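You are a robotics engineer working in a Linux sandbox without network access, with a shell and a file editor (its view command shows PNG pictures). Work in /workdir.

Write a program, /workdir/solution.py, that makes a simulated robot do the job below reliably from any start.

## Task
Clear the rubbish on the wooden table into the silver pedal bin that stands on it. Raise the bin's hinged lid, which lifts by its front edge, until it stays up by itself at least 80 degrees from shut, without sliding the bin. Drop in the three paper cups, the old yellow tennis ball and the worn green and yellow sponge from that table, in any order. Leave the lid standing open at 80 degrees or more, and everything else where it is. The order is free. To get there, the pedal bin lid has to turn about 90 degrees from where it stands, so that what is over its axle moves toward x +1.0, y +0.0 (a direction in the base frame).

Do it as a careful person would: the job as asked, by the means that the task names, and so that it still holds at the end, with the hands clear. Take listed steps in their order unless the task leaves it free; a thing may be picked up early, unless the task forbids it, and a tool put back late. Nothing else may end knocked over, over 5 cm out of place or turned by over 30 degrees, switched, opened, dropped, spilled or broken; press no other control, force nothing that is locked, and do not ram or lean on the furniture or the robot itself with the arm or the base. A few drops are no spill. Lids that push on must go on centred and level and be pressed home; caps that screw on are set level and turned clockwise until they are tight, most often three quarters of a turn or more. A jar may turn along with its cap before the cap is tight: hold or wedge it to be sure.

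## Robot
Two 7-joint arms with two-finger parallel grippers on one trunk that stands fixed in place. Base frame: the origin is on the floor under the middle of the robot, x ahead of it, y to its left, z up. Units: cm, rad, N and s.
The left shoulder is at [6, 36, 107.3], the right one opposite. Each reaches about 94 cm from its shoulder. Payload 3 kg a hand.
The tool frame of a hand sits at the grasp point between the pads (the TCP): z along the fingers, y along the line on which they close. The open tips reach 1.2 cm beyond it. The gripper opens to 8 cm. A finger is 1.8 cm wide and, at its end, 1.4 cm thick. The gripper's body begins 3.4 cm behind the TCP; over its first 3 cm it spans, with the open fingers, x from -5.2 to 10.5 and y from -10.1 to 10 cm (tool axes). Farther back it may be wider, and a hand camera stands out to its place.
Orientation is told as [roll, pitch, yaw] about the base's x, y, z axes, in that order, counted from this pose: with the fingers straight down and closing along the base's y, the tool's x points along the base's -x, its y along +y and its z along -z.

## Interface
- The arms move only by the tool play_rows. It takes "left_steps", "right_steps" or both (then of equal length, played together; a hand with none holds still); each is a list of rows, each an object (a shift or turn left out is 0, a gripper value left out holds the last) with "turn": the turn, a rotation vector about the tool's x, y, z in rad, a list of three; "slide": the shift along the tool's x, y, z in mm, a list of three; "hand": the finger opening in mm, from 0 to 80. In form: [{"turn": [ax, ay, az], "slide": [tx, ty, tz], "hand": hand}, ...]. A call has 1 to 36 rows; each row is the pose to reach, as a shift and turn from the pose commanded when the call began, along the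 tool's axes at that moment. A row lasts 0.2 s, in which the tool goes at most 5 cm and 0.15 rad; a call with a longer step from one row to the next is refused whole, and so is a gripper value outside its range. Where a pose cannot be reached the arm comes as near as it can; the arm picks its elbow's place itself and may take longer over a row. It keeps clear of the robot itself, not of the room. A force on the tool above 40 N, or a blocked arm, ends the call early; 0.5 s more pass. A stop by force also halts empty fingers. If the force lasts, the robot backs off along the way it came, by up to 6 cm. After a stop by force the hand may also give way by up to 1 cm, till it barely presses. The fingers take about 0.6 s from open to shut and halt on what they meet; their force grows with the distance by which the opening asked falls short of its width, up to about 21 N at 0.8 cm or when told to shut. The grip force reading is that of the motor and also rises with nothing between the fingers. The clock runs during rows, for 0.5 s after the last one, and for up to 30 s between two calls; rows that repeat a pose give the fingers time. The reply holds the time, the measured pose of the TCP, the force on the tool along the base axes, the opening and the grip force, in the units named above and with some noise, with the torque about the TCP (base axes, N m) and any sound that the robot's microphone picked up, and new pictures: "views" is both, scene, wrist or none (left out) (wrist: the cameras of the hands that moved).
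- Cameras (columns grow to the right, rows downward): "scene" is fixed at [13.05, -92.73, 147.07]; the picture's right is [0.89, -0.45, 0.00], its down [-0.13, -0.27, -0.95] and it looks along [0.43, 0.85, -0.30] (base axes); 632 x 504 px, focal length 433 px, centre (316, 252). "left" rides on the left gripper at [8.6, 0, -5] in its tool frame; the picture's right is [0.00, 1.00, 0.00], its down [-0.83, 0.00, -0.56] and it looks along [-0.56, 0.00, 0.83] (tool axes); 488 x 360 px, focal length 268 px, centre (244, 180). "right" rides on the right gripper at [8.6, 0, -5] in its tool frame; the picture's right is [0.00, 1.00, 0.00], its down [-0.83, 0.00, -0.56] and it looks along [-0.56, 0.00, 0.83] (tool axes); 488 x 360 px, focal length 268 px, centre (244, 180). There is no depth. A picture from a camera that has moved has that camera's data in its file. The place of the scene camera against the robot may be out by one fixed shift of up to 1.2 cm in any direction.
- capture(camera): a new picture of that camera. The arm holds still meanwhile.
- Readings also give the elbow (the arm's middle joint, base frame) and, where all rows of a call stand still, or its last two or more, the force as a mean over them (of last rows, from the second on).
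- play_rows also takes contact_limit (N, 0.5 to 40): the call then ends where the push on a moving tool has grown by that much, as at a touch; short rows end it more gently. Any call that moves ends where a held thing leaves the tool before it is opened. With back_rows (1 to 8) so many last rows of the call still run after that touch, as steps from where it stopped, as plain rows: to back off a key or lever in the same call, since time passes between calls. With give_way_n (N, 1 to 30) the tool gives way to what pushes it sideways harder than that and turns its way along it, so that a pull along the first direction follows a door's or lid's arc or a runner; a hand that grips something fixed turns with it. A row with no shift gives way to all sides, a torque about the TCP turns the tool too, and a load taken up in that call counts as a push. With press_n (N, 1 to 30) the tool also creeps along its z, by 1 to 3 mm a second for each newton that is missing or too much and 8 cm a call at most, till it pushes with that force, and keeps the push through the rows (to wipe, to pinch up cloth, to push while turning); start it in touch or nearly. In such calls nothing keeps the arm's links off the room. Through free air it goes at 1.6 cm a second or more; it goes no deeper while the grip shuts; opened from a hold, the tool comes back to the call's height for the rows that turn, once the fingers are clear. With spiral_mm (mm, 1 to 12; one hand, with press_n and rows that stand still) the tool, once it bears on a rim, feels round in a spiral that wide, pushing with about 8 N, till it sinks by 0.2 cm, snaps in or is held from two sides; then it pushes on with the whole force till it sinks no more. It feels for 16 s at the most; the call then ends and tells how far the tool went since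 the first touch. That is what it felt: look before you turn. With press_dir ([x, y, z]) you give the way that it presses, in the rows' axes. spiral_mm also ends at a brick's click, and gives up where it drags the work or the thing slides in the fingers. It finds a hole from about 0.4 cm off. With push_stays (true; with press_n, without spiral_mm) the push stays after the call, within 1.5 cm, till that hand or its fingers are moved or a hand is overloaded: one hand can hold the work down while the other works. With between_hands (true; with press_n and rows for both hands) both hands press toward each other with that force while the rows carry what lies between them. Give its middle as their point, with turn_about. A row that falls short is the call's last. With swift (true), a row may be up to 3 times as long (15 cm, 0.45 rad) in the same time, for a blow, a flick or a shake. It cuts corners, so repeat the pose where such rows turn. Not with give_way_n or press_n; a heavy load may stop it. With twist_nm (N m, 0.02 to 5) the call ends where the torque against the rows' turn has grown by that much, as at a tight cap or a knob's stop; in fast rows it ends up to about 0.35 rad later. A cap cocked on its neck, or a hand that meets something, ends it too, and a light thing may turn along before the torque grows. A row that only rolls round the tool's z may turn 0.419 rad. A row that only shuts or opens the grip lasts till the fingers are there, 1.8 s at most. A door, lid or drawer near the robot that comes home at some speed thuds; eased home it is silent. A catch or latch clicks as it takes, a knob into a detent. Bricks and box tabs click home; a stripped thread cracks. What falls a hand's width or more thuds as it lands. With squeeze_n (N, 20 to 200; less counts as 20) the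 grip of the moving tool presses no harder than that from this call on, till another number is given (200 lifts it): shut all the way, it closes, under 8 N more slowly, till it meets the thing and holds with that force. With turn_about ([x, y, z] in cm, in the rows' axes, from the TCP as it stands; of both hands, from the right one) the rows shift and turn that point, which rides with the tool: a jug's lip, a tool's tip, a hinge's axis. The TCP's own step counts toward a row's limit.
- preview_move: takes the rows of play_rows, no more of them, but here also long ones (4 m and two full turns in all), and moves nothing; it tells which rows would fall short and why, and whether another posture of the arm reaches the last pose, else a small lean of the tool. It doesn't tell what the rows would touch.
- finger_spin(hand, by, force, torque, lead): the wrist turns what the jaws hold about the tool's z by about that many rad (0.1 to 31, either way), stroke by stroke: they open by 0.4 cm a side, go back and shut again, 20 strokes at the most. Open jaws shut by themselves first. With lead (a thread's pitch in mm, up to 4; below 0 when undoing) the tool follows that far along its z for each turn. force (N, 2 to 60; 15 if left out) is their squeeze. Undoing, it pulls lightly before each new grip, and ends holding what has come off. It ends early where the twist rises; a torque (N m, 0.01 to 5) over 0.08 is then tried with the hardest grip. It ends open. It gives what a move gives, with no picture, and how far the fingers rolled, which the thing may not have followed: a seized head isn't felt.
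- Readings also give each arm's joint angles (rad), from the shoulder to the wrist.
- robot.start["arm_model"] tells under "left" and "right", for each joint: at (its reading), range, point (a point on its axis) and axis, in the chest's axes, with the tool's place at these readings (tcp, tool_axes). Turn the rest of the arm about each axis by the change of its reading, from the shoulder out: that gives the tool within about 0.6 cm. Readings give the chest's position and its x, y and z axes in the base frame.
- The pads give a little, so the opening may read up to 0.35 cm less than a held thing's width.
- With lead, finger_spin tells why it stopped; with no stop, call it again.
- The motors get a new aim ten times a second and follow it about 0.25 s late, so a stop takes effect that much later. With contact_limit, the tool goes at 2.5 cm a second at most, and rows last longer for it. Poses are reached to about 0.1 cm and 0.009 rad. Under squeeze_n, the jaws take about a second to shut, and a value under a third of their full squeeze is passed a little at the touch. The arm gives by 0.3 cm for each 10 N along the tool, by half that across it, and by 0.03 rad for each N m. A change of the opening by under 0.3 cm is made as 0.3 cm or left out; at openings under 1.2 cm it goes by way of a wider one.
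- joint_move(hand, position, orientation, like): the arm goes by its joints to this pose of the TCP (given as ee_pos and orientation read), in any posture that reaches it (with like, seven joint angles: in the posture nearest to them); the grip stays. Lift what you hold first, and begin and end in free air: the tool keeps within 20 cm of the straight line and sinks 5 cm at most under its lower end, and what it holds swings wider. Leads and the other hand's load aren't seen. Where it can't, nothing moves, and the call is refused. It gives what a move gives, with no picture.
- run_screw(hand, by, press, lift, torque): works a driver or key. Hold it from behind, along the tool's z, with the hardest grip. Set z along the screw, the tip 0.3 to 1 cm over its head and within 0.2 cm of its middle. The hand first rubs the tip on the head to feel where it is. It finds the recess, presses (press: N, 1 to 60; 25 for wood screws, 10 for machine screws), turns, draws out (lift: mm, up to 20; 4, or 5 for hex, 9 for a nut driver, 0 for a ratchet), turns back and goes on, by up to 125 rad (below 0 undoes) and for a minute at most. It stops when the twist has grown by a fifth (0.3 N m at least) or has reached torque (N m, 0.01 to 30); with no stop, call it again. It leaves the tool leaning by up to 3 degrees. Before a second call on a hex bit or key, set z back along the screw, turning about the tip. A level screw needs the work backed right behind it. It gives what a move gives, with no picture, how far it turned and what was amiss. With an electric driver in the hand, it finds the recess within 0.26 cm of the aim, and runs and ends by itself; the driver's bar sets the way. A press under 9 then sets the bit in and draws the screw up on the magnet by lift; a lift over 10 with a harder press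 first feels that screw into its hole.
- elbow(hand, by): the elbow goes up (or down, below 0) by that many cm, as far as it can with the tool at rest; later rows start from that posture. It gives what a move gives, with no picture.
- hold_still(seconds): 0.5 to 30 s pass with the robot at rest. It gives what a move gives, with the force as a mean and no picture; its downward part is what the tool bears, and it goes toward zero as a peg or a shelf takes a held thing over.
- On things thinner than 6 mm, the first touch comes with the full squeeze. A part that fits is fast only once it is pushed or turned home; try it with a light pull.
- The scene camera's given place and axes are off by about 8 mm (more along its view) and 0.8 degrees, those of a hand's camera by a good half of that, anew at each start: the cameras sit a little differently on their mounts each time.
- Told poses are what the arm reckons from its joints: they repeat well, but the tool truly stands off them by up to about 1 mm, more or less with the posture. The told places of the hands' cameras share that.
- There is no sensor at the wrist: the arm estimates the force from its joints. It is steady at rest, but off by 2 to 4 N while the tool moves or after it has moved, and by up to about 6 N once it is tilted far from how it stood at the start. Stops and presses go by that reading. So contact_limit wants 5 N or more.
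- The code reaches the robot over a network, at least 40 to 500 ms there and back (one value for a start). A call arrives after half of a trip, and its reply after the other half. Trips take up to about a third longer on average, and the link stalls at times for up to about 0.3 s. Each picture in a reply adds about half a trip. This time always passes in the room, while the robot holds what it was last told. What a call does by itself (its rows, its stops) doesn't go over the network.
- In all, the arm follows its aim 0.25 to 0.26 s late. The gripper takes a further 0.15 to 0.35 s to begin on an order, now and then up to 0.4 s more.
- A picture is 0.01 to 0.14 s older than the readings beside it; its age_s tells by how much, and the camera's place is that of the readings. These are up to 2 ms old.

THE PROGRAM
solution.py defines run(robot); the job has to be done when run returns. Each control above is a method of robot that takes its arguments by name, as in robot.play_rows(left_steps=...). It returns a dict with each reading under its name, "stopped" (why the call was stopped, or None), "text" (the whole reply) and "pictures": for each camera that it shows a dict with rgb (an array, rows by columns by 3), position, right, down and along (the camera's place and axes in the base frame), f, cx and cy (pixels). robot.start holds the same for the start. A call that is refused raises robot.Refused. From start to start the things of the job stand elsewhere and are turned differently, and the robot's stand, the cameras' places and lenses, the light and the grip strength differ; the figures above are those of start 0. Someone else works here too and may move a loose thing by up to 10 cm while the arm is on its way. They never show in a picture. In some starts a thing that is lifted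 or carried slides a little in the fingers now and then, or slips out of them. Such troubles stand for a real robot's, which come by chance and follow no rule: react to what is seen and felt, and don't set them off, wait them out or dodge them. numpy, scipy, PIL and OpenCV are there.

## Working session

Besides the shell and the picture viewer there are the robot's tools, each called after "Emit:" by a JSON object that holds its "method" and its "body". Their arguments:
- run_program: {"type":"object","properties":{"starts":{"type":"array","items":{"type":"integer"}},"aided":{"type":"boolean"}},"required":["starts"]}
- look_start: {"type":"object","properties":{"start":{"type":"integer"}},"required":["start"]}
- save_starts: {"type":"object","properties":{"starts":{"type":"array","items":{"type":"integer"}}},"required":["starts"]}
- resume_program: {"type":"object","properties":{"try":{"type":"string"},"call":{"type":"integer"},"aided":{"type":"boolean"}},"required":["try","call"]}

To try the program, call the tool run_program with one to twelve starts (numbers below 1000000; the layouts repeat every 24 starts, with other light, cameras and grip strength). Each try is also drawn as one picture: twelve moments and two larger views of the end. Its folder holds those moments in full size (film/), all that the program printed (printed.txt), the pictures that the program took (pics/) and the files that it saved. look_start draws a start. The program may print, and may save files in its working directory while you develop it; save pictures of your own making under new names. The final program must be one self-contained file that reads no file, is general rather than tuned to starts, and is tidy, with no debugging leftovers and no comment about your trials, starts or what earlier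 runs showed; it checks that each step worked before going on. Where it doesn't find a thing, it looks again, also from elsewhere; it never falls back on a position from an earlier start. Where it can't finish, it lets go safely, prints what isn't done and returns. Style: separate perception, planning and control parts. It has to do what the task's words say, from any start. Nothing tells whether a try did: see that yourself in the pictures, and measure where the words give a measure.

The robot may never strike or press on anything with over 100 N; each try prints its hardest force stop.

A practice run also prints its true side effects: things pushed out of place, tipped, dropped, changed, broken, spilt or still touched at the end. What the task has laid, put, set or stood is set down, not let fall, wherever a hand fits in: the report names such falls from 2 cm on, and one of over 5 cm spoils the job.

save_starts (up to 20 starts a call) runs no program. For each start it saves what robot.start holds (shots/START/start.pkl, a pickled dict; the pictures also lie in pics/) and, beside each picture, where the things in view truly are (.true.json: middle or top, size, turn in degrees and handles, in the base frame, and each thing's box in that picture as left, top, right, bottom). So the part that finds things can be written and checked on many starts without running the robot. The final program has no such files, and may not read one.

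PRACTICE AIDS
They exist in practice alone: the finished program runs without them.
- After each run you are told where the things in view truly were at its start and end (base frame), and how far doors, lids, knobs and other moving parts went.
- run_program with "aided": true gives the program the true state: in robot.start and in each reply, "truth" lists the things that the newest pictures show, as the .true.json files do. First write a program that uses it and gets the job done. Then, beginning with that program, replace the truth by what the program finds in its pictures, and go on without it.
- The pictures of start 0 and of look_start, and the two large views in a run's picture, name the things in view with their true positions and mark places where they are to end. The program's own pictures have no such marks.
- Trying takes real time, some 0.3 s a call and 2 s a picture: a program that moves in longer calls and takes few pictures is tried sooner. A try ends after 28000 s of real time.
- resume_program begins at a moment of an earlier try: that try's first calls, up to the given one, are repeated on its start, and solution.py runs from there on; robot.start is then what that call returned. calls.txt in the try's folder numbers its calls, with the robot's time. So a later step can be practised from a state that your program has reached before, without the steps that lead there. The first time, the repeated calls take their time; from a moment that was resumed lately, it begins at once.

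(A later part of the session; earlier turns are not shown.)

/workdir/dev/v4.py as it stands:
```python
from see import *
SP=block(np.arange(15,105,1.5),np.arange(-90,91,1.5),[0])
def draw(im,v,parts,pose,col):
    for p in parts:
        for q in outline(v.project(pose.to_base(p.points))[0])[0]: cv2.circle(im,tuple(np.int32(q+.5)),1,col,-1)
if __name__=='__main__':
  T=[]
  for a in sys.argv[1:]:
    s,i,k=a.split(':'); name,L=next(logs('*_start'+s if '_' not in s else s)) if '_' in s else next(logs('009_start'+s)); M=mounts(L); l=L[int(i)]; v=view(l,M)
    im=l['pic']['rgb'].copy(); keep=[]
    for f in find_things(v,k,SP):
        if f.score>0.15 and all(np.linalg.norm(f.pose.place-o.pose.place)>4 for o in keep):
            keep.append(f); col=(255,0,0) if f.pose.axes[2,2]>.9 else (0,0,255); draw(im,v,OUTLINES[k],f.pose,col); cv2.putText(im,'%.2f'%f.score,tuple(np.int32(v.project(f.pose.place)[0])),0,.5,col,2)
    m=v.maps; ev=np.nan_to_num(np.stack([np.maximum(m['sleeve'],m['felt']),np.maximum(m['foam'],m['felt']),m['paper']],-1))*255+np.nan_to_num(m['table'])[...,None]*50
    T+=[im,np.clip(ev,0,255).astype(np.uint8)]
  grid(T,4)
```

```bash
cd /workdir/dev; cat p2_plan.py
```

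```text
# ======================================================================================
# Planning
# ======================================================================================

TIP_CORNER = np.array([-0.9, 0.0, 1.2])     # of the shut fingers, on the side away from the camera
LOOK_BACK = 13.0                            # how far before a grasp the hand stops to look
LIFT = 13.0                                 # how far a thing is lifted straight up
CARRY_Z = RIM_Z + 14.0
MIN_GAP = 0.5
OPEN, PINCH = 8.0, 4.5                      # finger openings: to go round a thing, round a cup's wall

# The hand and the last link as balls in the tool's axes: x, y, z, radius.
HAND_BALLS = np.array(
    [[0, y, -5.9, 2.6] for y in np.linspace(-7.7, 7.7, 7)]
    + [[0, y, -4.9, 1.5] for y in (-8.9, 8.9)]
    + [[0, y, -8.6, 3.3] for y in np.linspace(-7.2, 7.2, 5)]
    + [[0, y, -12.5, 2.8] for y in (-6.5, 6.5)]
    + [[-3.0, 0, -6.8, 3.0], [5.5, 0, -7.8, 1.4], [9.2, 0, -6.0, 2.3]]
    + [[0, 0, z, 5.0] for z in (-13.0, -17.0, -21.0, -25.0)])


def finger_balls(opening):
    shut = np.array([[0, 0.7, 0.3, 1.0], [0, 1.4, -2.0, 1.3], [0, -0.7, 0.3, 1.0], [0, -1.4, -2.0, 1.3]])
    return shut + np.multiply.outer(opening / 2, np.sign(shut) * [0, 1, 0, 0])


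def load_balls(thing, tool):
    """The thing as balls in the axes of a tool that holds it."""
    balls = {"cup": [[0, 0, -3.0, 4.0], [0, 0, 0, 4.0], [0, 0, 3.0, 5.2]],
             "ball": [[0, 0, 0, BALL_RADIUS]],
             "sponge": [[-2.2, 0, 0, 4.2], [2.2, 0, 0, 4.2]]}[thing.kind]
    balls = np.array(balls, float)
    centres = (thing.pose.to_base(balls[:, :3]) - tool.place[..., None, :]) @ tool.axes
    return np.concatenate([centres, np.broadcast_to(balls[:, 3:], (*centres.shape[:-1], 1))], -1)


def outside_by(*excess):
    """The signed distance from a solid, given how far a point exceeds each of its extents."""
    excess = np.array(excess)
    return np.sqrt((np.maximum(excess, 0) ** 2).sum(0)) + np.minimum(excess.max(0), 0)


def distance_to_thing(thing, points):
    x, y, z = np.moveaxis(thing.pose.to_own(points), -1, 0)
    if thing.kind == "ball":
        return np.sqrt(x * x + y * y + z * z) - BALL_RADIUS
    if thing.kind == "sponge":
        return outside_by(*(np.abs(v) - half for v, half in zip((x, y, z), SPONGE_HALF)))
    return outside_by(np.hypot(x, y) - cup_radius(z), np.abs(z) - CUP_HEIGHT / 2)


def distance_to_bin(bin_, points):
    x, y, z = np.moveaxis(bin_.pose.to_own(points), -1, 0)
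    wall = outside_by(np.abs(np.hypot(x, y) - BIN_RADIUS + 0.6) - 0.6, z - BIN_HEIGHT)
    pedal = outside_by(np.abs(x + BIN_RADIUS + 2.0) - 3.0, np.abs(y) - 4.5, z - 4.3)
    return np.minimum(wall, pedal)


def is_over_mouth(bin_, point):
    x, y, z = bin_.pose.to_own(point)
    return np.hypot(x, y) < BIN_RADIUS - 2 and z > BIN_HEIGHT - 10


def distance_to_lid(lid, points):
    x, y, z = np.moveaxis(lid.to_own(points), -1, 0)
    dome = outside_by(np.hypot(x + HINGE_BACK, y) - BIN_RADIUS, np.abs(z - 1.3) - 1.9)
    tab = outside_by(np.abs(x + TAB_REACH - 2) - 2, np.abs(y) - TAB_WIDTH / 2, np.abs(z) - 0.5)
    return np.minimum(dome, tab)


class Arm:
    """The kinematics of one arm, for many postures at once."""

    def __init__(self, hand, start):
        model, chest = start["arm_model"][hand], np.array(start["chest axes"])
        self.hand = hand
        self.zero = np.array(model["at"])
        self.low, self.high = np.array(model["range"]).T
        self.points = start["chest position"] + np.array(model["point"]) @ chest
        self.joint_axes = unit(np.array(model["axis"]) @ chest)
        self.tool = Pose(start["chest position"] + np.array(model["tcp"]) @ chest,
                         (np.array(model["tool_axes"]) @ chest).T)
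        self.shoulder = self.points[0]

    def forward(self, q):
        """The tool's pose, and a point and the direction of each joint's axis."""
        axes, shift = np.eye(3), np.zeros((*q.shape[:-1], 3))
        points, directions = [], []
        for i, (point, axis) in enumerate(zip(self.points, self.joint_axes)):
            points.append(axes @ point + shift)
            axes = axes @ turn((q[..., i, None] - self.zero[i]) * axis)
            directions.append(axes @ axis)
            shift = points[-1] - axes @ point
        tool = Pose(axes @ self.tool.place + shift, axes @ self.tool.axes)
        return tool, np.stack(points, -2), np.stack(directions, -2)

    def step(self, q, aim, rounds=2):
        """Postures at the aim by the least joint motion from q, which is how the robot moves."""
        for _ in range(rounds):
            tool, points, directions = self.forward(q)
            swing = np.cross(directions, tool.place[..., None, :] - points) / 100
            jacobian = np.concatenate([swing, directions], -1)
            error = np.concatenate([(aim.place - tool.place)[..., None] / 100,
                                    tool.axes @ turn_between(tool.axes, aim.axes)[..., None]], -2)
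            gram = np.swapaxes(jacobian, -1, -2) @ jacobian + 1e-5 * np.eye(6)
            q = q + np.clip((jacobian @ np.linalg.solve(gram, error))[..., 0], -0.6, 0.6)
        return q

    def follow(self, q, stations, steps):
        """The postures along straight legs through the stations; time is the second last axis."""
        here, track = self.forward(q)[0], []
        for station, count in zip(stations, steps):
            for share in np.arange(1, count + 1) / count:
                q = self.step(q, here.toward(station, share))
                track.append(q)
            here = station
        return np.stack(track, -2)

    def strain(self, track):
        """How near each track comes to a joint stop, a singularity or a full fold: 1 is too near."""
        stops = np.minimum(track - self.low, self.high - track).min(-1)
        elbow = track[..., 3]
        jump = np.abs(np.diff(track, axis=-2)).max((-1, -2))
        worst = np.maximum.reduce([(0.5 - stops) / 0.42, (1.2 - elbow) / 0.45, (elbow - 2.5) / 0.45])
        return np.maximum(np.maximum(worst.max(-1), (jump - 0.3) / 0.4), 0)

    def link_balls(self, q):
        """The tool's pose, and the centres and radii of balls round the links before the hand."""
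        tool, points, directions = self.forward(q)
        shoulder, upper, elbow, wrist = (points[..., i, :] for i in (0, 2, 3, 4))
        forearm = directions[..., 4, :] * np.sign(
            np.sum(directions[..., 4, :] * (wrist - elbow), -1, keepdims=True))
        elbow_axis, inward = directions[..., 3, :], -SIDE[self.hand] * directions[..., 5, :]
        balls = [((shoulder + upper) / 2, 6.5), (upper, 6.5),
                 (elbow - 6 * elbow_axis, 6.8), (elbow + 6 * elbow_axis, 6.8)]
        balls += [(wrist - back * forearm + aside * inward, radius) for back, aside, radius in
                  ((31, 0, 6.3), (24, 0, 6), (17, 5, 5), (9, 8, 4.5), (0, 8, 5.8), (0, 1, 5.8))]
        return tool, np.stack([b[0] for b in balls], -2), np.array([b[1] for b in balls])

    def balls(self, q):
        """Centres and radii for the whole arm but its fingers."""
        tool, centres, radii = self.link_balls(q)
        return (np.concatenate([centres, tool.to_base(HAND_BALLS[:, :3])], -2),
                np.concatenate([radii, HAND_BALLS[:, 3]]))

    def ready_pose(self):
        """Where the hand waits, out of the other's way, with its half of the table in view."""
        return Pose(self.shoulder + [25, 0, 35], pointing(0.0, 0.0))

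    def search_poses(self):
        """Poses that show the table's front edge, its side and what is behind the bin."""
        place, side = self.ready_pose().place, SIDE[self.hand]
        return [Pose(place + [8, -8 * side, -4], pointing(-0.3 * side, -0.35)),
                Pose(place + [5, 5 * side, 0], pointing(0.6 * side, 0.0)),
                Pose(place + [20, 15 * side, -5], pointing(-0.8 * side, 0.05))]

    def ready_postures(self):
        """The postures at the ready pose with the elbow upright, swung in and swung out."""
        seeds = np.array([[swing, -0.7, -swing, 1.6, -swing / 2, 2.2, 0.0]
                          for swing in (0.0, 0.5, -0.5, 1.0)])
        return self.step(seeds, self.ready_pose(), rounds=15)

    def with_each_ready_posture(self, indices):
        ready = self.ready_postures()
        return np.repeat(indices, len(ready)), np.tile(ready, (len(indices), 1))


@dataclass
class Scene:
    """All that one arm has to keep clear of."""
    bin: Bin
    things: list
    clutter: object
    other_arm: tuple

    def gap(self, centres, radii, lid=True, table=True):
        """The least gap of each set of balls to the bin, its lid, the rubbish and the table."""
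        distances = [distance_to_bin(self.bin, centres)]
        distances += [distance_to_thing(thing, centres) for thing in self.things]
        if lid:
            distances.append(distance_to_lid(self.bin.lid(), centres))
        if table:
            distances.append(centres[..., 2] - TABLE_Z)
        return (np.minimum.reduce(distances) - radii).min(-1)

    def clutter_gap(self, centres, radii):
        return (self.clutter.distance(centres) - radii).min(-1)

    def robot_gap(self, arm, centres, radii):
        """The least gap to the other arm, the camera post and the feet of both arms."""
        x, y, z = np.moveaxis(centres, -1, 0)
        post = outside_by(np.hypot(x + 14, y) - 9, z - 150) - radii
        out, up = np.hypot(x - arm.shoulder[0], np.abs(y) - abs(arm.shoulder[1])), z - arm.shoulder[2]
        feet = np.minimum(outside_by(out - 9, up), np.hypot(out, up) - 13) - radii
        gap = np.minimum(post.min(-1), feet[..., 6:].min(-1))
        for centre, radius in zip(*self.other_arm):
            if radius > 3.2:
                apart = np.linalg.norm(centres - centre, axis=-1) - radii - radius
                gap = np.minimum(gap, apart.min(-1) - 3)
        return gap


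def gap_cost(gap, wanted=4.0):
    """Nothing for a wide gap, more and more for a narrow one, infinite for too narrow a one."""
    return np.where(gap < MIN_GAP, np.inf, 8 * np.maximum(1 - gap / wanted, 0) ** 3)


def clutter_cost(gap):
    """The clutter map overstates what stands about, so entering it is dear but not ruled out."""
    return 0.8 * np.maximum(2.5 - gap, 0) + 2.0 * np.maximum(-gap, 0)


def track_cost(arm, track, scene, lid=True):
    """What the arm risks on each track."""
    centres, radii = arm.balls(track)
    strain = arm.strain(track)
    return (np.where(strain > 1, np.inf, 2 * strain ** 2)
            + gap_cost(scene.gap(centres, radii, lid).min(-1))
            + gap_cost(scene.robot_gap(arm, centres, radii).min(-1))
            + clutter_cost(scene.clutter_gap(centres, radii).min(-1))
            + 0.1 * np.abs(np.diff(track, axis=-2)).sum(-2).max(-1))


@dataclass
class Route:
    """Tool poses to pass in straight legs, from a posture of one arm."""
    hand: str
    posture: np.ndarray
    stations: list
    cost: float
    end_posture: np.ndarray
    opening: float = 0.0


def lid_stations(bin_, azimuths, pitches):
    """Poses of the shut fingertips: over, before and under the tab, along its arc, then away."""
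    def by_tab(angle, under, below):
        share = angle / LID_AIM
        axes = pointing(*(first + share * (last - first) for first, last in (azimuths, pitches)))
        below += abs(axes[:, 2] @ bin_.pose.axes[:, 1]) * share
        corner = bin_.lid(angle).to_base([[under - TAB_REACH, 0, -below]])[0]
        return Pose(corner - axes @ TIP_CORNER, axes)

    before, hook = (by_tab(bin_.lid_angle, under, 2.5) for under in (-4.0, 1.1))
    arc = [by_tab(angle, 1.1, 0.2) for angle in np.linspace(bin_.lid_angle, LID_AIM, 16)]
    front = by_tab(0.0, -4.0, 2.5)
    over = Pose(front.place + 15 * UP, pointing(azimuths[0], 0.4))
    return [over, before, hook, *arc, arc[-1].backed(14), front.shifted(22 * UP)]


def plan_lid(arm, scene):
    """The best way for this arm to raise the lid, or None."""
    bin_ = scene.bin
    outward = azimuth_of(bin_.lid().place - arm.shoulder) - bin_.heading
    styles = list(product(np.radians([-20, -10, 0, 10, 20]), [0, 0.5 * outward, outward],
                          np.radians([50, 58, 66]), np.radians([65, 80, 95])))
    routes = [lid_stations(bin_, bin_.heading + np.array(style[:2]), style[2:]) for style in styles]
    oddness = np.array([4 * s[0] ** 2 + s[1] ** 2 + 4 * (s[2] - 1.05) ** 2 + (s[3] - 1.4) ** 2 for s in styles])
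    index, postures = arm.with_each_ready_posture(range(len(routes)))
    stations = [Pose.stack(poses)[index] for poses in zip(*routes)]
    track = arm.follow(postures, stations, [8, 4, 1] + [1] * 16 + [3, 5])
    cost = oddness[index] + track_cost(arm, track, scene, lid=False)
    cost += gap_cost(scene.gap(*arm.balls(track[:, :12])).min(-1), 2.0)
    best = np.argmin(cost)
    if np.isinf(cost[best]):
        return None
    return Route(arm.hand, postures[best], routes[index[best]], cost[best], track[best, -1])


@dataclass
class Hold:
    """Pads closing along a line through a point, the fingers going in along a way to a depth past it."""
    point: np.ndarray
    closing: np.ndarray
    way: np.ndarray
    depth: float
    cost: float = 0.0
    opening: float = OPEN
    leans: tuple = (0, -8, 8)


def holds_for(thing):
    centre, (x, y, z) = thing.pose.place, thing.pose.axes.T
    if thing.kind == "ball":
        return [Hold(centre, closing, -UP, -0.35, leans=(0, -10, 10, -20, 20)) for closing in COMPASS[:12]]
    if thing.kind == "sponge":
        return [Hold(centre + along * x + 0.3 * UP, turn(skew * UP) @ np.cross(UP, x), -UP, 0,
                     0.1 * along ** 2 + 5 * abs(skew))
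                for along, skew in product((0, -1.5, 1.5, -3, 3), (0, -0.2, 0.2))]
    if z[2] < -0.7:
        return [Hold(centre - CUP_HEIGHT / 2 * z, closing, -UP, 1.8) for closing in COMPASS[:12]]
    by_rim = [Hold(centre + (CUP_MOUTH - 0.2) * out + CUP_HEIGHT / 2 * z, out, -z, depth, cost, PINCH, (-5, -15, 5))
              for out in COMPASS @ thing.pose.axes.T for depth, cost in ((2.1, 0), (1.4, 0.6))]
    by_body = [Hold(centre + along * z, turn(skew * UP) @ np.cross(UP, z), -UP, depth,
                    0.3 * abs(along + 3) + 5 * abs(skew) - depth, leans=(0, -10, 10, -20, 20))
               for along, skew, depth in product((-4.5, -3.2, -2), (0, -0.2, 0.2), (-0.3, -0.8))]
    return by_rim if z[2] > 0.7 else by_rim + by_body


def grasps_for(thing):
    """Tool poses that can hold the thing, and for each a cost and the opening to come with."""
    rows = [(hold.point, flip * hold.closing, hold.way, hold.depth, hold.opening, flip * lean, pitch,
             hold.cost + 1.5 * pitch ** 2 + 8 * (lean - np.radians(hold.leans[0])) ** 2)
            for hold in holds_for(thing)
            for flip, pitch, lean in product((1, -1), np.radians(range(-50, 51, 10)), np.radians(hold.leans))]
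    point, closing, way, depth, opening, lean, pitch, cost = map(np.array, zip(*rows))
    axes = frame(way, closing) @ turn(np.outer(lean, [1, 0, 0])) @ turn(np.outer(pitch, [0, 1, 0]))
    return Pose(point, axes).backed(-depth[:, None]), cost, opening


def grasp_cost(scene, thing, grasps, opening):
    """What the hand alone risks on the last stretch to each grasp."""
    fingers = finger_balls(opening)
    gap, finger_gap, clutter_gap = np.inf, np.inf, np.inf
    for pose in (grasps, grasps.backed(3), grasps.backed(7)):
        hand, tips = pose.to_base(HAND_BALLS[:, :3]), pose.to_base(fingers[..., :3])
        gap = np.minimum(gap, scene.gap(hand, HAND_BALLS[:, 3]))
        finger_gap = np.minimum(finger_gap, scene.gap(tips, fingers[..., 3], table=False))
        clutter_gap = np.minimum(clutter_gap, scene.clutter_gap(hand, HAND_BALLS[:, 3]))
    own_gap = (distance_to_thing(thing, grasps.to_base(HAND_BALLS[:, :3])) - HAND_BALLS[:, 3]).min(-1)
    tips_z = grasps.to_base(fingers[..., :3])[..., 2] - fingers[..., 3]
    sound = (own_gap > 0.2) & (tips_z.min(-1) > TABLE_Z + 0.4)
    return (np.where(sound, 0, np.inf) + gap_cost(gap) + gap_cost(finger_gap, 2.0)
            + clutter_cost(clutter_gap))


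def staging_pose(arm, bin_, grasp):
    """High over a grasp, within easy reach and to the side of the bin."""
    flat = np.array([1.0, 1.0, 0.0])
    out = (grasp.place - arm.shoulder) * flat
    place = arm.shoulder * flat + unit(out) * np.clip(np.linalg.norm(out, axis=-1, keepdims=True), 36, 58)
    aside = (place - bin_.foot) * flat
    place = bin_.foot * flat + unit(aside) * np.maximum(np.linalg.norm(aside, axis=-1, keepdims=True), 27)
    return Pose(place + CARRY_Z * UP, grasp.axes)


def pick_stations(arm, bin_, grasp):
    """Staging pose, looking pose, grasp, lifted a little, staging pose."""
    staging = staging_pose(arm, bin_, grasp)
    return [staging, grasp.backed(LOOK_BACK), grasp, grasp.shifted(LIFT * UP), staging]


def plan_picks(arm, scene, thing, tries=100):
    """Routes on which this arm picks the thing up, the best first. The scene lacks that thing."""
    grasps, style, openings = grasps_for(thing)
    hand_cost = style + grasp_cost(scene, thing, grasps, openings)
    wrist = grasps.backed(20.7).place - arm.shoulder
    stretch = np.hypot(np.hypot(wrist[:, 0], wrist[:, 1]) - 8.8, wrist[:, 2])
    rank = (hand_cost + np.maximum(stretch - 67, 0) + np.maximum(28 - stretch, 0)
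            + 0.3 * np.linalg.norm(turn_between(arm.ready_pose().axes, grasps.axes), axis=-1))
    chosen = [i for i in np.argsort(rank) if rank[i] < np.inf and stretch[i] < 76][:tries]
    if not chosen:
        return []
    index, postures = arm.with_each_ready_posture(chosen)
    stations = pick_stations(arm, scene.bin, grasps[index])
    track = arm.follow(postures, stations, [8, 7, 2, 2, 7])
    cost = hand_cost[index] + track_cost(arm, track, scene)
    tools = arm.forward(track[:, 18:])[0]
    load = load_balls(thing, grasps[index])[:, None]
    gap = replace(scene, things=[]).gap(tools.to_base(load[..., :3]), load[..., 3], table=False)
    cost += np.where(gap.min(-1) < -1, np.inf, 0)
    return [Route(arm.hand, postures[i], [s[i] for s in stations], cost[i], track[i, -1], openings[index[i]])
            for i in np.argsort(cost)[:5] if cost[i] < np.inf]


def plan_drop(arm, scene, posture, load, opening):
    """The best route from this posture to let the load go low over the bin's mouth, or None."""
    foot = scene.bin.foot
    outward = azimuth_of(foot - arm.shoulder)
    axes = np.array([pointing(outward + swing, pitch, roll) for swing, pitch, roll in product(
        (-0.5, 0.0, 0.5), np.radians([5, 20, 32, 44]), np.radians(np.arange(0, 360, 30)))])
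    middle = (load[0, :3] + load[-1, :3]) / 2
    mouth = foot - 1.5 * level(scene.bin.heading) + BIN_HEIGHT * UP
    release = Pose(mouth - axes @ middle, axes)
    hand = np.vstack([HAND_BALLS, finger_balls(opening)])
    rise = RIM_Z + 2.0 - (release.to_base(hand[:, :3])[..., 2] - hand[:, 3]).min(-1)
    release = release.shifted(rise[:, None] * UP)
    lowest = (release.to_base(load[:, :3])[..., 2] - load[:, 3]).min(-1)
    over = release.shifted(np.maximum(RIM_Z + 4.5 - lowest, 2.0)[:, None] * UP)
    start = arm.forward(posture)[0]
    outside = Pose(over.place - 9 * level(outward), over.axes)
    stations = [outside, over, release]
    track = arm.follow(np.tile(posture, (len(axes), 1)), stations, [8, 2, 2])
    load_gap = scene.gap(arm.forward(track)[0].to_base(load[:, :3]), load[:, 3]).min(-1)
    cost = (track_cost(arm, track, scene) + gap_cost(load_gap, 2.5) + 0.1 * rise
            + 0.6 * np.linalg.norm(turn_between(start.axes, axes), axis=-1)
            + 3 * (1 + axes[:, 2, 2]))
    best = np.argmin(cost)
    if np.isinf(cost[best]):
        return None
    return Route(arm.hand, posture, [s[best] for s in stations], cost[best], track[best, -1])


def plan_disposal(arm, scene, thing, skip=0):
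    """The best pick route for the thing, after so many are skipped, that a drop can follow, or None."""
    routes = plan_picks(arm, scene, thing)
    for route in routes[skip:] + routes[:skip]:
        drop = plan_drop(arm, scene, route.end_posture, load_balls(thing, route.stations[2]), route.opening)
        if drop:
            return replace(route, cost=route.cost + drop.cost)
    return None


def following(pose, thing, seen):
    """The pose carried along from where the thing was to where it is seen, or None if that is far."""
    changes = [seen.pose.axes @ thing.pose.axes.T]
    if thing.kind == "sponge":
        changes.append(turn(np.pi * UP) @ changes[0])
    change = max(changes, key=np.trace)
    if apart(thing, seen) > 2.5 or np.linalg.norm(turn_between(np.eye(3), change)) > 0.3:
        return None
    return Pose(seen.pose.place + change @ (pose.place - thing.pose.place), change @ pose.axes)
```

```bash
cd /workdir/dev; cat p3_ctl.py p4_job.py devtail.py slip.py
```

```text
# ======================================================================================
# Control
# ======================================================================================

ROW_TURN = 0.13
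ROWS_PER_CALL = 36
EMPTY_WIDTH = 0.1
LIGHT_GRIP = 2.5            # N; well under what crushes a paper cup


class Hands:
    """Moves the arms and keeps the newest readings."""

    def __init__(self, robot):
        self.robot = robot
        self.reading = robot.start

    def pose(self, hand):
        angles = Rotation.from_euler("xyz", self.reading[hand + "_orientation"])
        return Pose(np.array(self.reading[hand + "_ee_pos"], float), angles.as_matrix() @ FINGERS_DOWN)

    def posture(self, hand):
        return np.array(self.reading[hand + "_joint angles"], float)

    def width(self, hand):
        return self.reading[hand + "_width"]

    def picture(self, hand):
        return self.robot.capture(camera=hand)["pictures"][hand]

    def is_at(self, hand, pose):
        here = self.pose(hand)
        return (np.linalg.norm(here.place - pose.place) < 1.0
                and np.linalg.norm(turn_between(here.axes, pose.axes)) < 0.06)

    def play(self, hand, poses, opening=None, **options):
        here = self.pose(hand)
        rows = [{"slide": (10 * here.to_own(pose.place)).tolist(),
                 "turn": turn_between(here.axes, pose.axes).tolist()} for pose in poses]
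        if opening is not None:
            rows = [dict(row, hand=10 * opening) for row in rows]
        try:
            self.reading = self.robot.play_rows(**{hand + "_steps": rows}, **options)
        except self.robot.Refused:
            return False
        return not self.reading["stopped"]

    def move(self, hand, stations, pace=4.5, eased=True, **options):
        """Go through the stations in straight legs, at most pace cm a row. True on arrival."""
        poses, here = [], self.pose(hand)
        for station in stations:
            rows = max(np.linalg.norm(station.place - here.place) / pace,
                       np.linalg.norm(turn_between(here.axes, station.axes)) / ROW_TURN, 0.5)
            count = int(np.ceil(rows * (1.5 if eased else 1.0)))
            shares = np.arange(1, count + 1) / count
            poses += [here.toward(station, s * s * (3 - 2 * s) if eased else s) for s in shares]
            here = station
        for first in range(0, len(poses), ROWS_PER_CALL):
            part = poses[first:first + ROWS_PER_CALL]
            if not self.play(hand, part, **options) or not self.is_at(hand, part[-1]):
                return False
        return True

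    def grip(self, hand, opening=None):
        """Stand still while the fingers go to that opening, or settle on the last one."""
        for _ in range(2):
            if self.play(hand, [self.pose(hand)] * 2, opening):
                return

    def grip_lightly(self, hand):
        """Narrow the fingers bit by bit until they feel something."""
        for opening in np.arange(self.width(hand) - 0.6, 4.5, -0.32):
            self.grip(hand, opening)
            if self.reading[hand + "_finger_force"] > LIGHT_GRIP:
                return

    def holds_something(self, hand):
        return self.width(hand) > EMPTY_WIDTH and self.reading[hand + "_finger_force"] > LIGHT_GRIP / 4

    def take_posture(self, hand, pose, posture):
        """Go by the joints to that pose in that posture. True on arrival."""
        if self.is_at(hand, pose) and np.abs(self.posture(hand) - posture).max() < 0.08:
            return True
        angles = Rotation.from_matrix(pose.axes @ FINGERS_DOWN).as_euler("xyz")
        try:
            self.reading = self.robot.joint_move(hand=hand, position=pose.place.tolist(),
                                                 orientation=angles.tolist(), like=posture.tolist())
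        except self.robot.Refused:
            return False
        return self.is_at(hand, pose)


# ======================================================================================
# The job
# ======================================================================================

TOUCH = 8.0                 # N; a careful move ends at this push
LID_TRIES, PICK_TRIES = 4, 20


class Setback(Exception):
    """A step has not worked out: the hand is to withdraw, and the table to be looked at afresh."""


class Job:
    def __init__(self, robot):
        self.hands = Hands(robot)
        self.arms = {hand: Arm(hand, robot.start) for hand in HANDS}
        self.mounts = {}
        self.bin, self.things, self.clutter = None, [], None
        self.seen_closely = []
        self.due = dict(RUBBISH)
        self.failures = []
        self.way_out = []

    def run(self):
        """Do the job and return what is left undone, in words."""
        for hand in HANDS:
            self.calibrate(hand)
        if not self.locate_bin():
            return ["the bin was not found, so nothing was moved"]
        if not self.open_lid():
            return ["the lid could not be raised, so the rubbish is still on the table"]
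        self.clear_table()
        undone = [f"{count} x {kind} not put into the bin" for kind, count in self.due.items() if count > 0]
        undone += [f"a {thing.kind} is still on the table" for thing in self.things if self.due[thing.kind] <= 0]
        return undone + ([] if self.open_lid() else ["the lid does not stand open"])

    # Moving

    def go(self, hand, stations, way_out, **options):
        """Move, keeping the stations by which the hand would get clear from this stretch."""
        self.way_out = way_out
        if not self.hands.move(hand, stations, **options):
            raise Setback(f"the {hand} hand did not get where it was sent")

    def set_out(self, route):
        if not self.hands.take_posture(route.hand, self.arms[route.hand].ready_pose(), route.posture):
            raise Setback(f"the {route.hand} arm did not take its posture")

    def withdraw(self, hand):
        """Go by the way out to the ready pose."""
        arm = self.arms[hand]
        self.hands.move(hand, self.way_out)
        self.way_out = []
        self.hands.move(hand, [arm.ready_pose()], opening=OPEN)
        self.hands.take_posture(hand, arm.ready_pose(), arm.ready_postures()[0])

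    def attempt(self, step, route, *arguments):
        """Carry out a step along a route and withdraw. True if the step worked."""
        try:
            self.set_out(route)
            step(route, *arguments)
            return True
        except Setback as setback:
            print(f"Setback: {setback}.")
            return False
        finally:
            self.withdraw(route.hand)

    def scene(self, hand, without=None):
        other = HANDS[1 - HANDS.index(hand)]
        return Scene(self.bin, [thing for thing in self.things if thing is not without], self.clutter,
                     self.arms[other].balls(self.hands.posture(other)))

    # Looking

    def view(self, hand):
        return View(self.hands.picture(hand), self.hands.pose(hand), self.hands.width(hand),
                    self.mounts.get(hand, np.zeros(3)))

    def look(self, hand):
        return self.view(hand).without_fingers()

    def calibrate(self, hand):
        first = self.view(hand)
        self.withdraw(hand)
        self.mounts[hand] = find_mount([first, self.view(hand)])

    def look_from(self, hand, poses):
        views = []
        for pose in poses:
            self.hands.move(hand, [pose])
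            views.append(self.look(hand))
        self.withdraw(hand)
        return views

    def table_views(self, widely=False):
        views = [self.look(hand) for hand in HANDS]
        for hand in HANDS if widely else ():
            views += self.look_from(hand, self.arms[hand].search_poses())
        return views

    def locate_bin(self):
        for widely in (False, True):
            self.bin, score = find_bin(self.table_views(widely))
            if score > FOUND["bin"]:
                return True
        return False

    def survey(self, widely=False):
        """Find anew where the bin, the rubbish and the clutter are. Returns the views."""
        views = self.table_views(widely)
        bin_, score = refind_bin(views[:2], self.bin, 11)
        if score > FOUND["bin"] and np.linalg.norm(bin_.foot - self.bin.foot) > 2:
            self.bin = bin_
        self.things = [next((close for close in reversed(self.seen_closely)
                             if following(thing.pose, thing, close) and apart(thing, close) < 1.5), thing)
                       for thing in find_rubbish(views, self.bin)]
        self.clutter = Clutter(views[:2], self.bin, self.things)
        return views

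    def measure_lid(self):
        """Find the lid's angle from two slanting views of the bin. Returns the views."""
        views = []
        for hand, arm in self.arms.items():
            place = arm.ready_pose().place
            views += self.look_from(hand, [Pose(place, pointing(azimuth_of(self.bin.lid().place - place), 0.45))])
        angle = find_lid_angle(views, self.bin)
        self.bin = replace(self.bin, lid_angle=angle)
        print(f"The lid stands at {np.degrees(angle):.0f} degrees.")
        return views

    # The lid

    def open_lid(self):
        """See to it that the lid stands open. True if it does."""
        tried = []
        views = self.measure_lid()
        while self.bin.lid_angle < LID_ENOUGH and len(tried) < LID_TRIES:
            views += self.survey()
            self.bin = refind_bin(views, self.bin, 2.5, swing=0.03)[0]
            routes = [route for hand, arm in self.arms.items() if (route := plan_lid(arm, self.scene(hand)))]
            if not routes:
                break
            route = min(routes, key=lambda route: route.cost + 3 * tried.count(route.hand))
            tried.append(route.hand)
            self.attempt(self.raise_lid, route)
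            views = self.measure_lid()
        return self.bin.lid_angle >= LID_ENOUGH

    def raise_lid(self, route):
        """Hook the shut fingertips under the lid's tab and carry it along its arc."""
        hand, over = route.hand, route.stations[0]
        self.go(hand, [over], [], opening=0.0)
        bin_ = find_tab(self.look(hand), self.bin) if self.bin.lid_angle < LID_SHUT else self.bin
        if not bin_:
            raise Setback("the lid's tab is not where it was seen before")
        shift, self.bin = bin_.foot - self.bin.foot, bin_
        before, hook, *arc, backed, clear = (station.shifted(shift) for station in route.stations[1:])
        self.go(hand, [before], [over])
        self.go(hand, [hook], [before, over], contact_limit=TOUCH)
        if not self.hands.move(hand, arc, pace=1.5, eased=False):
            self.way_out = [self.hands.pose(hand).backed(10), clear]
            raise Setback("the lid did not go all the way")
        self.way_out = [backed, clear]

    # The rubbish

    def clear_table(self):
        """Dispose of one thing after another until a survey shows no more that can be reached."""
        for _ in range(PICK_TRIES):
            if not mouth_is_open(self.survey(), self.bin) and not self.open_lid():
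                return
            choice = self.choose()
            if not choice and max(self.due.values()) > 0:
                self.survey(widely=True)
                choice = self.choose()
            if not choice:
                return
            route, thing = choice
            if not self.attempt(self.dispose_of, route, thing):
                self.failures.append((route.hand, thing))
        self.survey()

    def failures_at(self, thing, hands=HANDS):
        return sum(hand in hands and apart(thing, other) < 2.5 for hand, other in self.failures)

    def choose(self):
        """The next thing, from the front of the table to the back, and a route for it; or None."""
        for thing in sorted(self.things, key=lambda thing: (self.failures_at(thing), thing.pose.place[0])):
            routes = [plan_disposal(arm, self.scene(hand, thing), thing, self.failures_at(thing, [hand]))
                      for hand, arm in self.arms.items()]
            if any(routes) and self.failures_at(thing) < (5 if self.due[thing.kind] > 0 else 2):
                return min(filter(None, routes), key=lambda route: route.cost
                           + 2 * self.failures_at(thing, [route.hand])), thing
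        return None

    def approach(self, route, thing):
        """Bring the fingers to the thing, looking twice on the way. Returns the thing and the grasp."""
        hand, (staging, _, grasp, *_) = route.hand, route.stations
        scene = self.scene(hand, thing)
        self.go(hand, [staging], [], opening=route.opening)
        way_out = [staging]
        self.go(hand, [staging.toward(grasp.backed(LOOK_BACK), 0.65)], way_out)
        for distance in (LOOK_BACK, LOOK_BACK / 2):
            self.go(hand, [grasp.backed(distance)], way_out, contact_limit=TOUCH)
            way_out = [grasp.backed(LOOK_BACK), staging]
            seen = find_again(self.look(hand), thing)
            grasp = seen and following(grasp, thing, seen)
            if not grasp:
                raise Setback(f"the {thing.kind} is not where it was seen before")
            thing = seen
            if np.isinf(grasp_cost(scene, thing, grasp, route.opening)):
                self.seen_closely.append(thing)
                raise Setback(f"there is too little room at the {thing.kind}")
        self.go(hand, [grasp.backed(5), grasp], way_out, contact_limit=TOUCH)
        return thing, grasp

    def dispose_of(self, route, thing):
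        hand, staging = route.hand, route.stations[0]
        scene = self.scene(hand, thing)
        thing, grasp = self.approach(route, thing)
        if thing.kind == "cup" and route.opening == OPEN:
            self.hands.grip_lightly(hand)
        else:
            self.hands.grip(hand, 0.0)
        if not self.hands.holds_something(hand):
            self.hands.grip(hand, route.opening)
            raise Setback(f"the fingers missed the {thing.kind}")
        lifted, load = grasp.shifted(LIFT * UP), load_balls(thing, grasp)
        try:
            self.go(hand, [lifted], [lifted, staging], pace=3.0)
            self.go(hand, [staging], [staging])
            drop = plan_drop(self.arms[hand], scene, self.hands.posture(hand), load, route.opening)
            if not drop:
                raise Setback("there is no way to the bin")
            outside, over, release = drop.stations
            self.go(hand, [outside], [staging])
            self.go(hand, [over, release], [over, outside, staging])
            if not self.hands.holds_something(hand):
                raise Setback("the hand came to the bin empty")
        except Setback:
            self.hands.grip(hand)
            if self.hands.holds_something(hand):
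                self.put_back(hand, lifted, grasp, route)
                raise
            if is_over_mouth(self.bin, self.hands.pose(hand).to_base(load[:, :3]).mean(0)):
                self.due[thing.kind] -= 1
            raise Setback(f"the {thing.kind} slipped out of the fingers")
        self.let_go(hand, release, over, route.opening)
        self.way_out = [outside, staging]
        self.due[thing.kind] -= 1
        print(f"Dropped a {thing.kind} into the bin.")

    def let_go(self, hand, release, over, opening):
        """Open the fingers over the bin, and again if the thing has stayed on one of them."""
        for opening in (opening, OPEN, OPEN):
            self.hands.move(hand, [release])
            self.hands.grip(hand, opening)
            self.hands.move(hand, [over])
            self.hands.grip(hand, 0.0)
            if not self.hands.holds_something(hand):
                return

    def put_back(self, hand, lifted, grasp, route):
        """Set what the hand holds down where it was taken from."""
        self.hands.move(hand, self.way_out + [lifted, grasp.shifted(4 * UP)])
        self.hands.move(hand, [grasp], contact_limit=TOUCH)
        self.hands.grip(hand, route.opening)
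        self.way_out = [grasp.backed(LOOK_BACK), route.stations[0]]


def run(robot):
    undone = Job(robot).run()
    print("Not done: " + "; ".join(undone) + "." if undone else "The rubbish is in the bin and the lid stands open.")


# ---- dev only
import pickle
class Spy:
    def __init__(s,robot):
        s.r=robot; s.start=robot.start; s.Refused=robot.Refused; s.n=0; s.last=robot.start; s.log=[]
    def __getattr__(s,name):
        def call(**kw):
            s.n+=1
            try: rep=getattr(s.r,name)(**kw)
            except s.Refused as e: print('   REFUSED',s.n,name,e); raise
            if 'time_s' in rep: s.last=rep
            notes=[l for l in rep['text'].split('\n') if l and not l.startswith(('left_','right_','chest','time_s','taken')) and 'joints allow' not in l and 'every row' not in l and not l.startswith('heard: thud') and not l.startswith(('stops so far','stopped in'))]
            if notes or rep['stopped']: print('   [%d %s]'%(s.n,name),(rep['stopped'] or '')[:90],notes or '',LINES[-1:] if rep['stopped'] else '')
            for c,p in (rep.get('pictures') or {}).items():
                import inspect
                fs=[f.function for f in inspect.stack()]
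                tag=next((t for f,t in (('calibrate','cal'),('measure_lid','lidlook'),('approach','look'),('raise_lid','overtab'),('look_from','wide'),('table_views','survey')) if f in fs),'')
                if c!='scene': s.log.append(dict(n=s.n,cam=c,pic=p,tag=tag,truth=rep.get('truth'),pos=s.last[c+'_ee_pos'],ori=s.last[c+'_orientation'],width=s.last[c+'_width']))
            return rep
        return call
_run=run
_print=print
LINES=[]
def print(*a,**k):
    t=' '.join(map(str,a))
    if not t.startswith(('Dropped','The lid stands at 0','The rubbish is')): _print(t,**k)
_approach=Job.approach
def approach(self,route,thing):
    t,g=_approach(self,route,thing)
    LINES.append('%s %s up%.1f s%.2f/%.2f d%.1f %s c%.1f n%d tilt%.0f o%.1f'%(t.kind,t.pose.place[:2].round(1),t.pose.axes[2,2],thing.score,t.score,apart(t,thing),route.hand,route.cost,self.hands.robot.n,np.degrees(np.arccos(-g.axes[2,2])),route.opening))
    if route.cost>6 or t.pose.axes[2,2]<.9 or min(t.score,thing.score)<.42: print('  ',LINES[-1])
    return t,g
Job.approach=approach
_raise=Job.raise_lid
def raise_lid(self,route):
    b=self.bin.foot; _raise(self,route); LINES.append('bin %s %s %.1f %s'%(b[:2].round(1),self.bin.foot[:2].round(1),np.degrees(self.bin.heading),route.hand))
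Job.raise_lid=raise_lid
def run(robot):
    robot=Spy(robot)
    try: _run(robot)
    finally:
        pickle.dump(robot.log,open('log.pkl','wb')); open('lines.txt','w').write('\n'.join(LINES)+'\n')

import random,time as _t
random.seed(_t.time())
PLAN={'cup':[1,1,0],'ball':[int(random.random()<.4)],'sponge':[1]}; STATE={'k':None}
_go=Job.go
def go(self,hand,stations,way_out,**o):
    if STATE['k'] is not None and self.hands.holds_something(hand):
        if STATE['k']==0:
            STATE['k']=None; self.way_out=way_out
            self.hands.move(hand,[self.hands.pose(hand).toward(stations[0],random.uniform(.3,1))])
            print('   staged slip at',self.hands.pose(hand).place.round(),'n',self.hands.robot.n)
            self.hands.grip(hand,8.0); self.hands.grip(hand,0.0); raise Setback('staged')
        STATE['k']-=1
    _go(self,hand,stations,way_out,**o)
Job.go=go
_d=Job.dispose_of
def d(self,route,thing):
    STATE['k']=random.choice([0,1,1,2]) if PLAN[thing.kind] and PLAN[thing.kind].pop(0) else None
    _d(self,route,thing)
Job.dispose_of=d
```

```bash
cd /workdir; ls runs | tail -12; for s in 26 27 31 28 29; do echo == $s; ls runs/016_start$s; cat runs/016_start$s/printed.txt | cut -c1-220; cat runs/016_start$s/lines.txt; done; cat dev/t8.py dev/v6.py dev/v5.py
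```

```text
015_start16
015_start17
015_start18
015_start19
015_start37
015_start6
016_start26
016_start27
016_start28
016_start29
016_start31
016_start32
== 26
calls.txt
film
film.png
lines.txt
log.pkl
pics
printed.txt
solution.py
The lid stands at 90 degrees.
   staged slip at [ 33.  12. 111.] n 44
Setback: the sponge slipped out of the fingers.
   staged slip at [ 49.   9. 113.] n 81
Setback: the cup slipped out of the fingers.
   staged slip at [ 45.   8. 120.] n 98
Setback: the cup slipped out of the fingers.
Setback: the cup is not where it was seen before.
   staged slip at [ 61.  12. 121.] n 151
Setback: the ball slipped out of the fingers.
Setback: the cup is not where it was seen before.
Setback: the cup is not where it was seen before.
Setback: the cup is not where it was seen before.
Setback: the cup is not where it was seen before.
The lid stands at 90 degrees.
Not done: 1 x cup not put into the bin.
bin [ 60.  -15.2] [ 60.3 -15. ] 0.5 left
sponge [32.8 12.2] up1.0 s0.87/0.96 d0.7 right c0.7 n41 tilt0 o8.0
sponge [31.2  9.2] up1.0 s0.88/0.96 d0.5 right c0.7 n58 tilt0 o8.0
cup [49.3 12.6] up1.0 s0.71/0.82 d1.0 right c0.6 n78 tilt5 o4.5
cup [47.5  9.5] up1.0 s0.71/0.71 d1.1 right c0.4 n95 tilt5 o4.5
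cup [ 50.9 -34.2] up1.0 s0.52/0.64 d0.1 right c0.6 n126 tilt5 o4.5
ball [72.4  7.4] up1.0 s0.68/0.81 d1.2 left c1.0 n148 tilt10 o8.0
ball [60.6 12.4] up1.0 s0.68/0.90 d0.9 right c0.8 n167 tilt0 o8.0
cup [ 84.1 -34.7] up1.0 s0.76/0.86 d0.1 right c2.0 n189 tilt11 o4.5
== 27
calls.txt
film
film.png
lines.txt
log.pkl
pics
printed.txt
solution.py
The lid stands at 88 degrees.
solution.py:1286: RuntimeWarning: invalid value encountered in arccos
  LINES.append('%s %s up%.1f s%.2f/%.2f d%.1f %s c%.1f n%d tilt%.0f o%.1f'%(t.kind,t.pose.place[:2].round(1),t.pose.axes[2,2],thing.score,t.score,apart(t,thing),route.hand,route.cost,self.hands.robot.n,np.degrees(np.arcc
   staged slip at [ 34.   3. 103.] n 44
Setback: the sponge slipped out of the fingers.
   staged slip at [ 49.  -3. 125.] n 63
Setback: the cup slipped out of the fingers.
   cup [49.2 13.8] up0.1 s0.67/0.77 d0.3 right c3.8 n79 tilt33 o4.5
   staged slip at [ 45.   0. 124.] n 83
Setback: the cup slipped out of the fingers.
Setback: the cup is not where it was seen before.
   cup [42.3 10.6] up0.1 s0.80/0.82 d0.1 left c2.2 n130 tilt0 o8.0
   [132 play_rows] stopped in row 2 (left hand): the held thing left the tool; the commanded pose is now the   ['cup [42.3 10.6] up0.1 s0.80/0.82 d0.1 left c2.2 n130 tilt0 o8.0']
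Setback: the cup slipped out of the fingers.
   staged slip at [ 64.  28. 119.] n 153
Setback: the ball slipped out of the fingers.
   cup [42.4 11. ] up0.1 s0.80/0.72 d0.1 right c2.0 n211 tilt14 o8.0
Setback: the cup slipped out of the fingers.
The lid stands at 88 degrees.
Not done: a cup is still on the table.
bin [64.8 -4.9] [65.  -4.7] 0.5 left
sponge [33.6  2.8] up1.0 s0.89/0.97 d0.2 right c0.8 n41 tiltnan o8.0
cup [ 50.9 -29.9] up1.0 s0.53/0.61 d0.6 left c0.6 n59 tilt11 o4.5
cup [49.2 13.8] up0.1 s0.67/0.77 d0.3 right c3.8 n79 tilt33 o4.5
cup [51.5 21.4] up1.0 s0.62/0.77 d0.4 right c0.4 n109 tilt5 o4.5
cup [42.3 10.6] up0.1 s0.80/0.82 d0.1 left c2.2 n130 tilt0 o8.0
ball [66.3 27.3] up1.0 s0.61/0.84 d0.5 left c1.1 n150 tilt20 o8.0
cup [ 85.  -32.3] up1.0 s0.72/0.58 d0.5 right c1.2 n168 tilt5 o4.5
sponge [33.4  1.7] up1.0 s0.92/0.99 d0.2 left c1.3 n189 tilt20 o8.0
cup [42.4 11. ] up0.1 s0.80/0.72 d0.1 right c2.0 n211 tilt14 o8.0
ball [64.1 27.9] up1.0 s0.60/0.86 d0.6 right c3.1 n232 tilt28 o8.0
== 31
calls.txt
film
film.png
lines.txt
log.pkl
pics
printed.txt
solution.py
The lid stands at 90 degrees.
   staged slip at [ 37.   2. 101.] n 46
Setback: the sponge slipped out of the fingers.
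   staged slip at [ 38.  13. 123.] n 65
Setback: the cup slipped out of the fingers.
   staged slip at [ 38.  10. 119.] n 83
Setback: the cup slipped out of the fingers.
Setback: the cup is not where it was seen before.
   [108 play_rows] stopped in row 7 (right hand): the held thing left the tool; the commanded pose is now the  ['cup [ 54.7 -27.7] up1.0 s0.56/0.64 d0.9 right c0.5 n106 tilt5 o4.5']
Setback: the cup slipped out of the fingers.
Setback: the cup is not where it was seen before.
Setback: the cup is not where it was seen before.
Setback: the cup is not where it was seen before.
Setback: the cup is not where it was seen before.
Setback: the cup is not where it was seen before.
Setback: the cup is not where it was seen before.
Setback: the cup is not where it was seen before.
Setback: the cup is not where it was seen before.
Setback: the cup is not where it was seen before.
The lid stands at 90 degrees.
Not done: 1 x cup not put into the bin; 1 x sponge not put into the bin.
bin [59.8 -4.8] [60.1 -4.6] 1.4 left
sponge [37.6  2.3] up1.0 s0.86/0.95 d0.3 right c0.8 n43 tilt10 o8.0
cup [50.8 27.2] up1.0 s0.72/0.85 d0.5 right c0.6 n62 tilt11 o4.5
cup [39.3 13.7] up1.0 s0.70/0.70 d0.6 right c0.4 n80 tilt5 o4.5
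cup [ 54.7 -27.7] up1.0 s0.56/0.64 d0.9 right c0.5 n106 tilt5 o4.5
cup [ 56.2 -29.7] up1.0 s0.57/0.56 d0.6 right c0.5 n121 tilt5 o4.5
ball [75.  13.1] up1.0 s0.59/0.89 d0.4 left c1.6 n141 tilt30 o8.0
cup [ 76.2 -28.5] up1.0 s0.71/0.71 d0.9 right c0.6 n161 tilt11 o4.5
== 28
calls.txt
film
film.png
lines.txt
log.pkl
pics
printed.txt
solution.py
The lid stands at 88 degrees.
   staged slip at [ 37.  35. 106.] n 45
Setback: the sponge slipped out of the fingers.
   staged slip at [54. 32. 93.] n 83
Setback: the cup slipped out of the fingers.
   [102 play_rows] stopped in row 5 (left hand): the held thing left the tool; the commanded pose is now the   ['cup [53.5 33. ] up1.0 s0.50/0.81 d0.6 left c0.5 n99 tilt5 o4.5']
Setback: the cup slipped out of the fingers.
   [183 play_rows] stopped in row 2 (left hand): the held thing left the tool; the commanded pose is now the   ['ball [85.3 35.6] up1.0 s0.58/0.86 d1.2 left c1.9 n182 tilt10 o8.0']
The lid stands at 87 degrees.
bin [64.5  4.7] [64.9  5.1] -0.1 right
sponge [31.1 34.7] up1.0 s0.93/0.99 d0.4 left c2.9 n42 tilt30 o8.0
sponge [37.3 36.4] up1.0 s0.91/0.96 d0.5 right c1.4 n60 tilt10 o8.0
cup [52.3 35.4] up1.0 s0.48/0.83 d0.5 left c0.7 n81 tilt5 o4.5
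cup [53.5 33. ] up1.0 s0.50/0.81 d0.6 left c0.5 n99 tilt5 o4.5
cup [ 54.2 -26. ] up1.0 s0.53/0.56 d0.7 left c0.5 n116 tilt11 o4.5
cup [54.1 29.7] up1.0 s0.56/0.78 d0.6 left c0.6 n138 tilt5 o4.5
cup [ 84.4 -21.2] up1.0 s0.73/0.77 d0.9 right c0.7 n160 tilt11 o4.5
ball [85.3 35.6] up1.0 s0.58/0.86 d1.2 left c1.9 n182 tilt10 o8.0
== 29
calls.txt
film
film.png
lines.txt
log.pkl
pics
printed.txt
solution.py
The lid stands at 89 degrees.
   staged slip at [ 56.  -9. 121.] n 46
Setback: the sponge slipped out of the fingers.
solution.py:1286: RuntimeWarning: invalid value encountered in arccos
  LINES.append('%s %s up%.1f s%.2f/%.2f d%.1f %s c%.1f n%d tilt%.0f o%.1f'%(t.kind,t.pose.place[:2].round(1),t.pose.axes[2,2],thing.score,t.score,apart(t,thing),route.hand,route.cost,self.hands.robot.n,np.degrees(np.arcc
   staged slip at [ 55. -27. 107.] n 84
Setback: the cup slipped out of the fingers.
   staged slip at [ 59.  -8. 126.] n 104
Setback: the cup slipped out of the fingers.
The lid stands at 90 degrees.
Not done: 1 x cup not put into the bin.
bin [70.2 -4.8] [70.3 -4.8] 0.4 right
sponge [38.3 -9.7] up1.0 s0.89/0.98 d0.3 right c1.0 n42 tilt10 o8.0
sponge [40.9 -2.9] up1.0 s0.93/0.96 d0.4 right c0.8 n60 tiltnan o8.0
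cup [ 56.7 -30.5] up1.0 s0.59/0.77 d0.5 right c0.7 n81 tilt5 o4.5
cup [ 52.2 -29.4] up1.0 s0.57/0.81 d0.5 right c0.7 n100 tilt5 o4.5
cup [61.4 23.8] up1.0 s0.73/0.85 d0.5 right c0.8 n119 tilt21 o4.5
cup [ 85.6 -32.3] up1.0 s0.76/0.55 d1.0 right c2.3 n140 tilt11 o4.5
ball [87.1 16.1] up1.0 s0.55/0.82 d0.3 left c2.2 n162 tilt22 o8.0
from t5 import *
import os
def prep(name,L):
    f='/workdir/dev/cache_%s.pkl'%name
    if os.path.exists(f): return pickle.load(open(f,'rb'))
    M={h:(find_mount([View(l['pic'],toolpose(l),l['width']) for l in L if l['cam']==h and l['tag']=='cal']),0) for h in HANDS}
    vs=[view(l,M) for l in L if l['tag']=='survey'][:2]; vl=[view(l,M) for l in L if l['tag']=='lidlook']
    b,s=find_bin(vs); b2,s=refind_bin(vs+vl[:2],b,2.5,0.03)
    r=(M,b2.foot,b2.heading); pickle.dump(r,open(f,'wb')); return r
if __name__=='__main__':
  T=[]
  for name,L in logs(sys.argv[1]):
    M,foot,hd=prep(name,L); b2=Bin(foot,hd); tb=truth_bin(name)
    l=[l for l in L if l['tag']=='overtab'][0]; v=view(l,M)
    b3,s=refind_bin([v],b2,2.5); print(name,(b2.foot-tb)[:2],(b3.foot-tb)[:2],s.round(2),M[l['cam']][0])
    im=cv2.resize(l['pic']['rgb'],None,fx=2,fy=2)
    for b,col in ((b3,(255,0,0)),(Bin(tb,0.),(0,255,0))):
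      for parts,pose in ((BIN_PARTS,b.pose),(LID_PARTS,b.lid())):
        for p in parts:
          for q in outline(v.project(pose.to_base(p.points))[0])[0]: cv2.circle(im,tuple(np.int32(2*q+1)),1,col,-1)
    T.append(im[:560,170:810])
  grid(T[:9],3)
from t10 import *
T=[]
for k in RUBBISH: FOUND[k]=0.1
for a in sys.argv[1:]:
    s,n,x,y=a.split(':'); name,L=next(logs(s)); M,foot,hd=prep(name,L); l=[l for l in L if l['n']==int(n)][0]; v=view(l,M)
    sp=block(np.arange(-3,4),np.arange(-3,4),[0])+[float(x),float(y),0]
    f=find_things(v,'cup',sp)[0]
    print(a,f.pose.place,round(f.score,2),'fits',[v.fit([p],f.pose).round(2) for p in OUTLINES['cup']],'share',round(v.agreement(PATTERNS['cup'],f.pose)[1],2))
    c=np.int32(v.project(f.pose.place)[0]); m=v.maps
    ev=np.nan_to_num(np.stack([m['sleeve'],0*m['foam'],m['paper']],-1))*255+np.nan_to_num(m['table'])[...,None]*50
    for im in (l['pic']['rgb'],np.clip(ev,0,255).astype(np.uint8)):
        im=cv2.resize(cv2.getRectSubPix(im,(80,80),(int(c[0]),int(c[1]))),None,fx=4,fy=4,interpolation=cv2.INTER_NEAREST)
        for p in OUTLINES['cup']:
            for q in outline(v.project(f.pose.to_base(p.points))[0])[0]: cv2.circle(im,tuple(np.int32((q-c+40)*4)),1,(0,255,0),-1)
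        T.append(im)
grid(T,6)
from see import *
from v4 import draw
def binof(L,M):
    vs=[view(l,M) for l in L if l['tag']=='survey'][:2]
    return find_bin(vs)[0]
if __name__=='__main__':
  T=[]
  for a in sys.argv[1:]:
    s,ns=a.split(':'); name,L=next(logs(s)); M=mounts(L); b=binof(L,M)
    for n in ns.split(','):
        l=[l for l in L if l['n']==int(n)][0]; v=view(l,M); im=l['pic']['rgb'].copy()
        for k in RUBBISH:
          for f in find_things(v,k,spots_in_sight(v,b)):
            print(name,n,k,f.pose.place,f.pose.axes[2,2].round(1),round(f.score,2))
            col=(255,0,0) if f.pose.axes[2,2]>.9 else (0,0,255); draw(im,v,OUTLINES[k],f.pose,col); cv2.putText(im,'%.2f'%f.score,tuple(np.int32(v.project(f.pose.place)[0])),0,.5,col,2)
        m=v.maps; ev=np.nan_to_num(np.stack([np.maximum(m['sleeve'],m['felt']),np.maximum(m['foam'],m['felt']),m['paper']],-1))*255+np.nan_to_num(m['table'])[...,None]*50
        T+=[im,np.clip(ev,0,255).astype(np.uint8)]
  grid(T,4)
```

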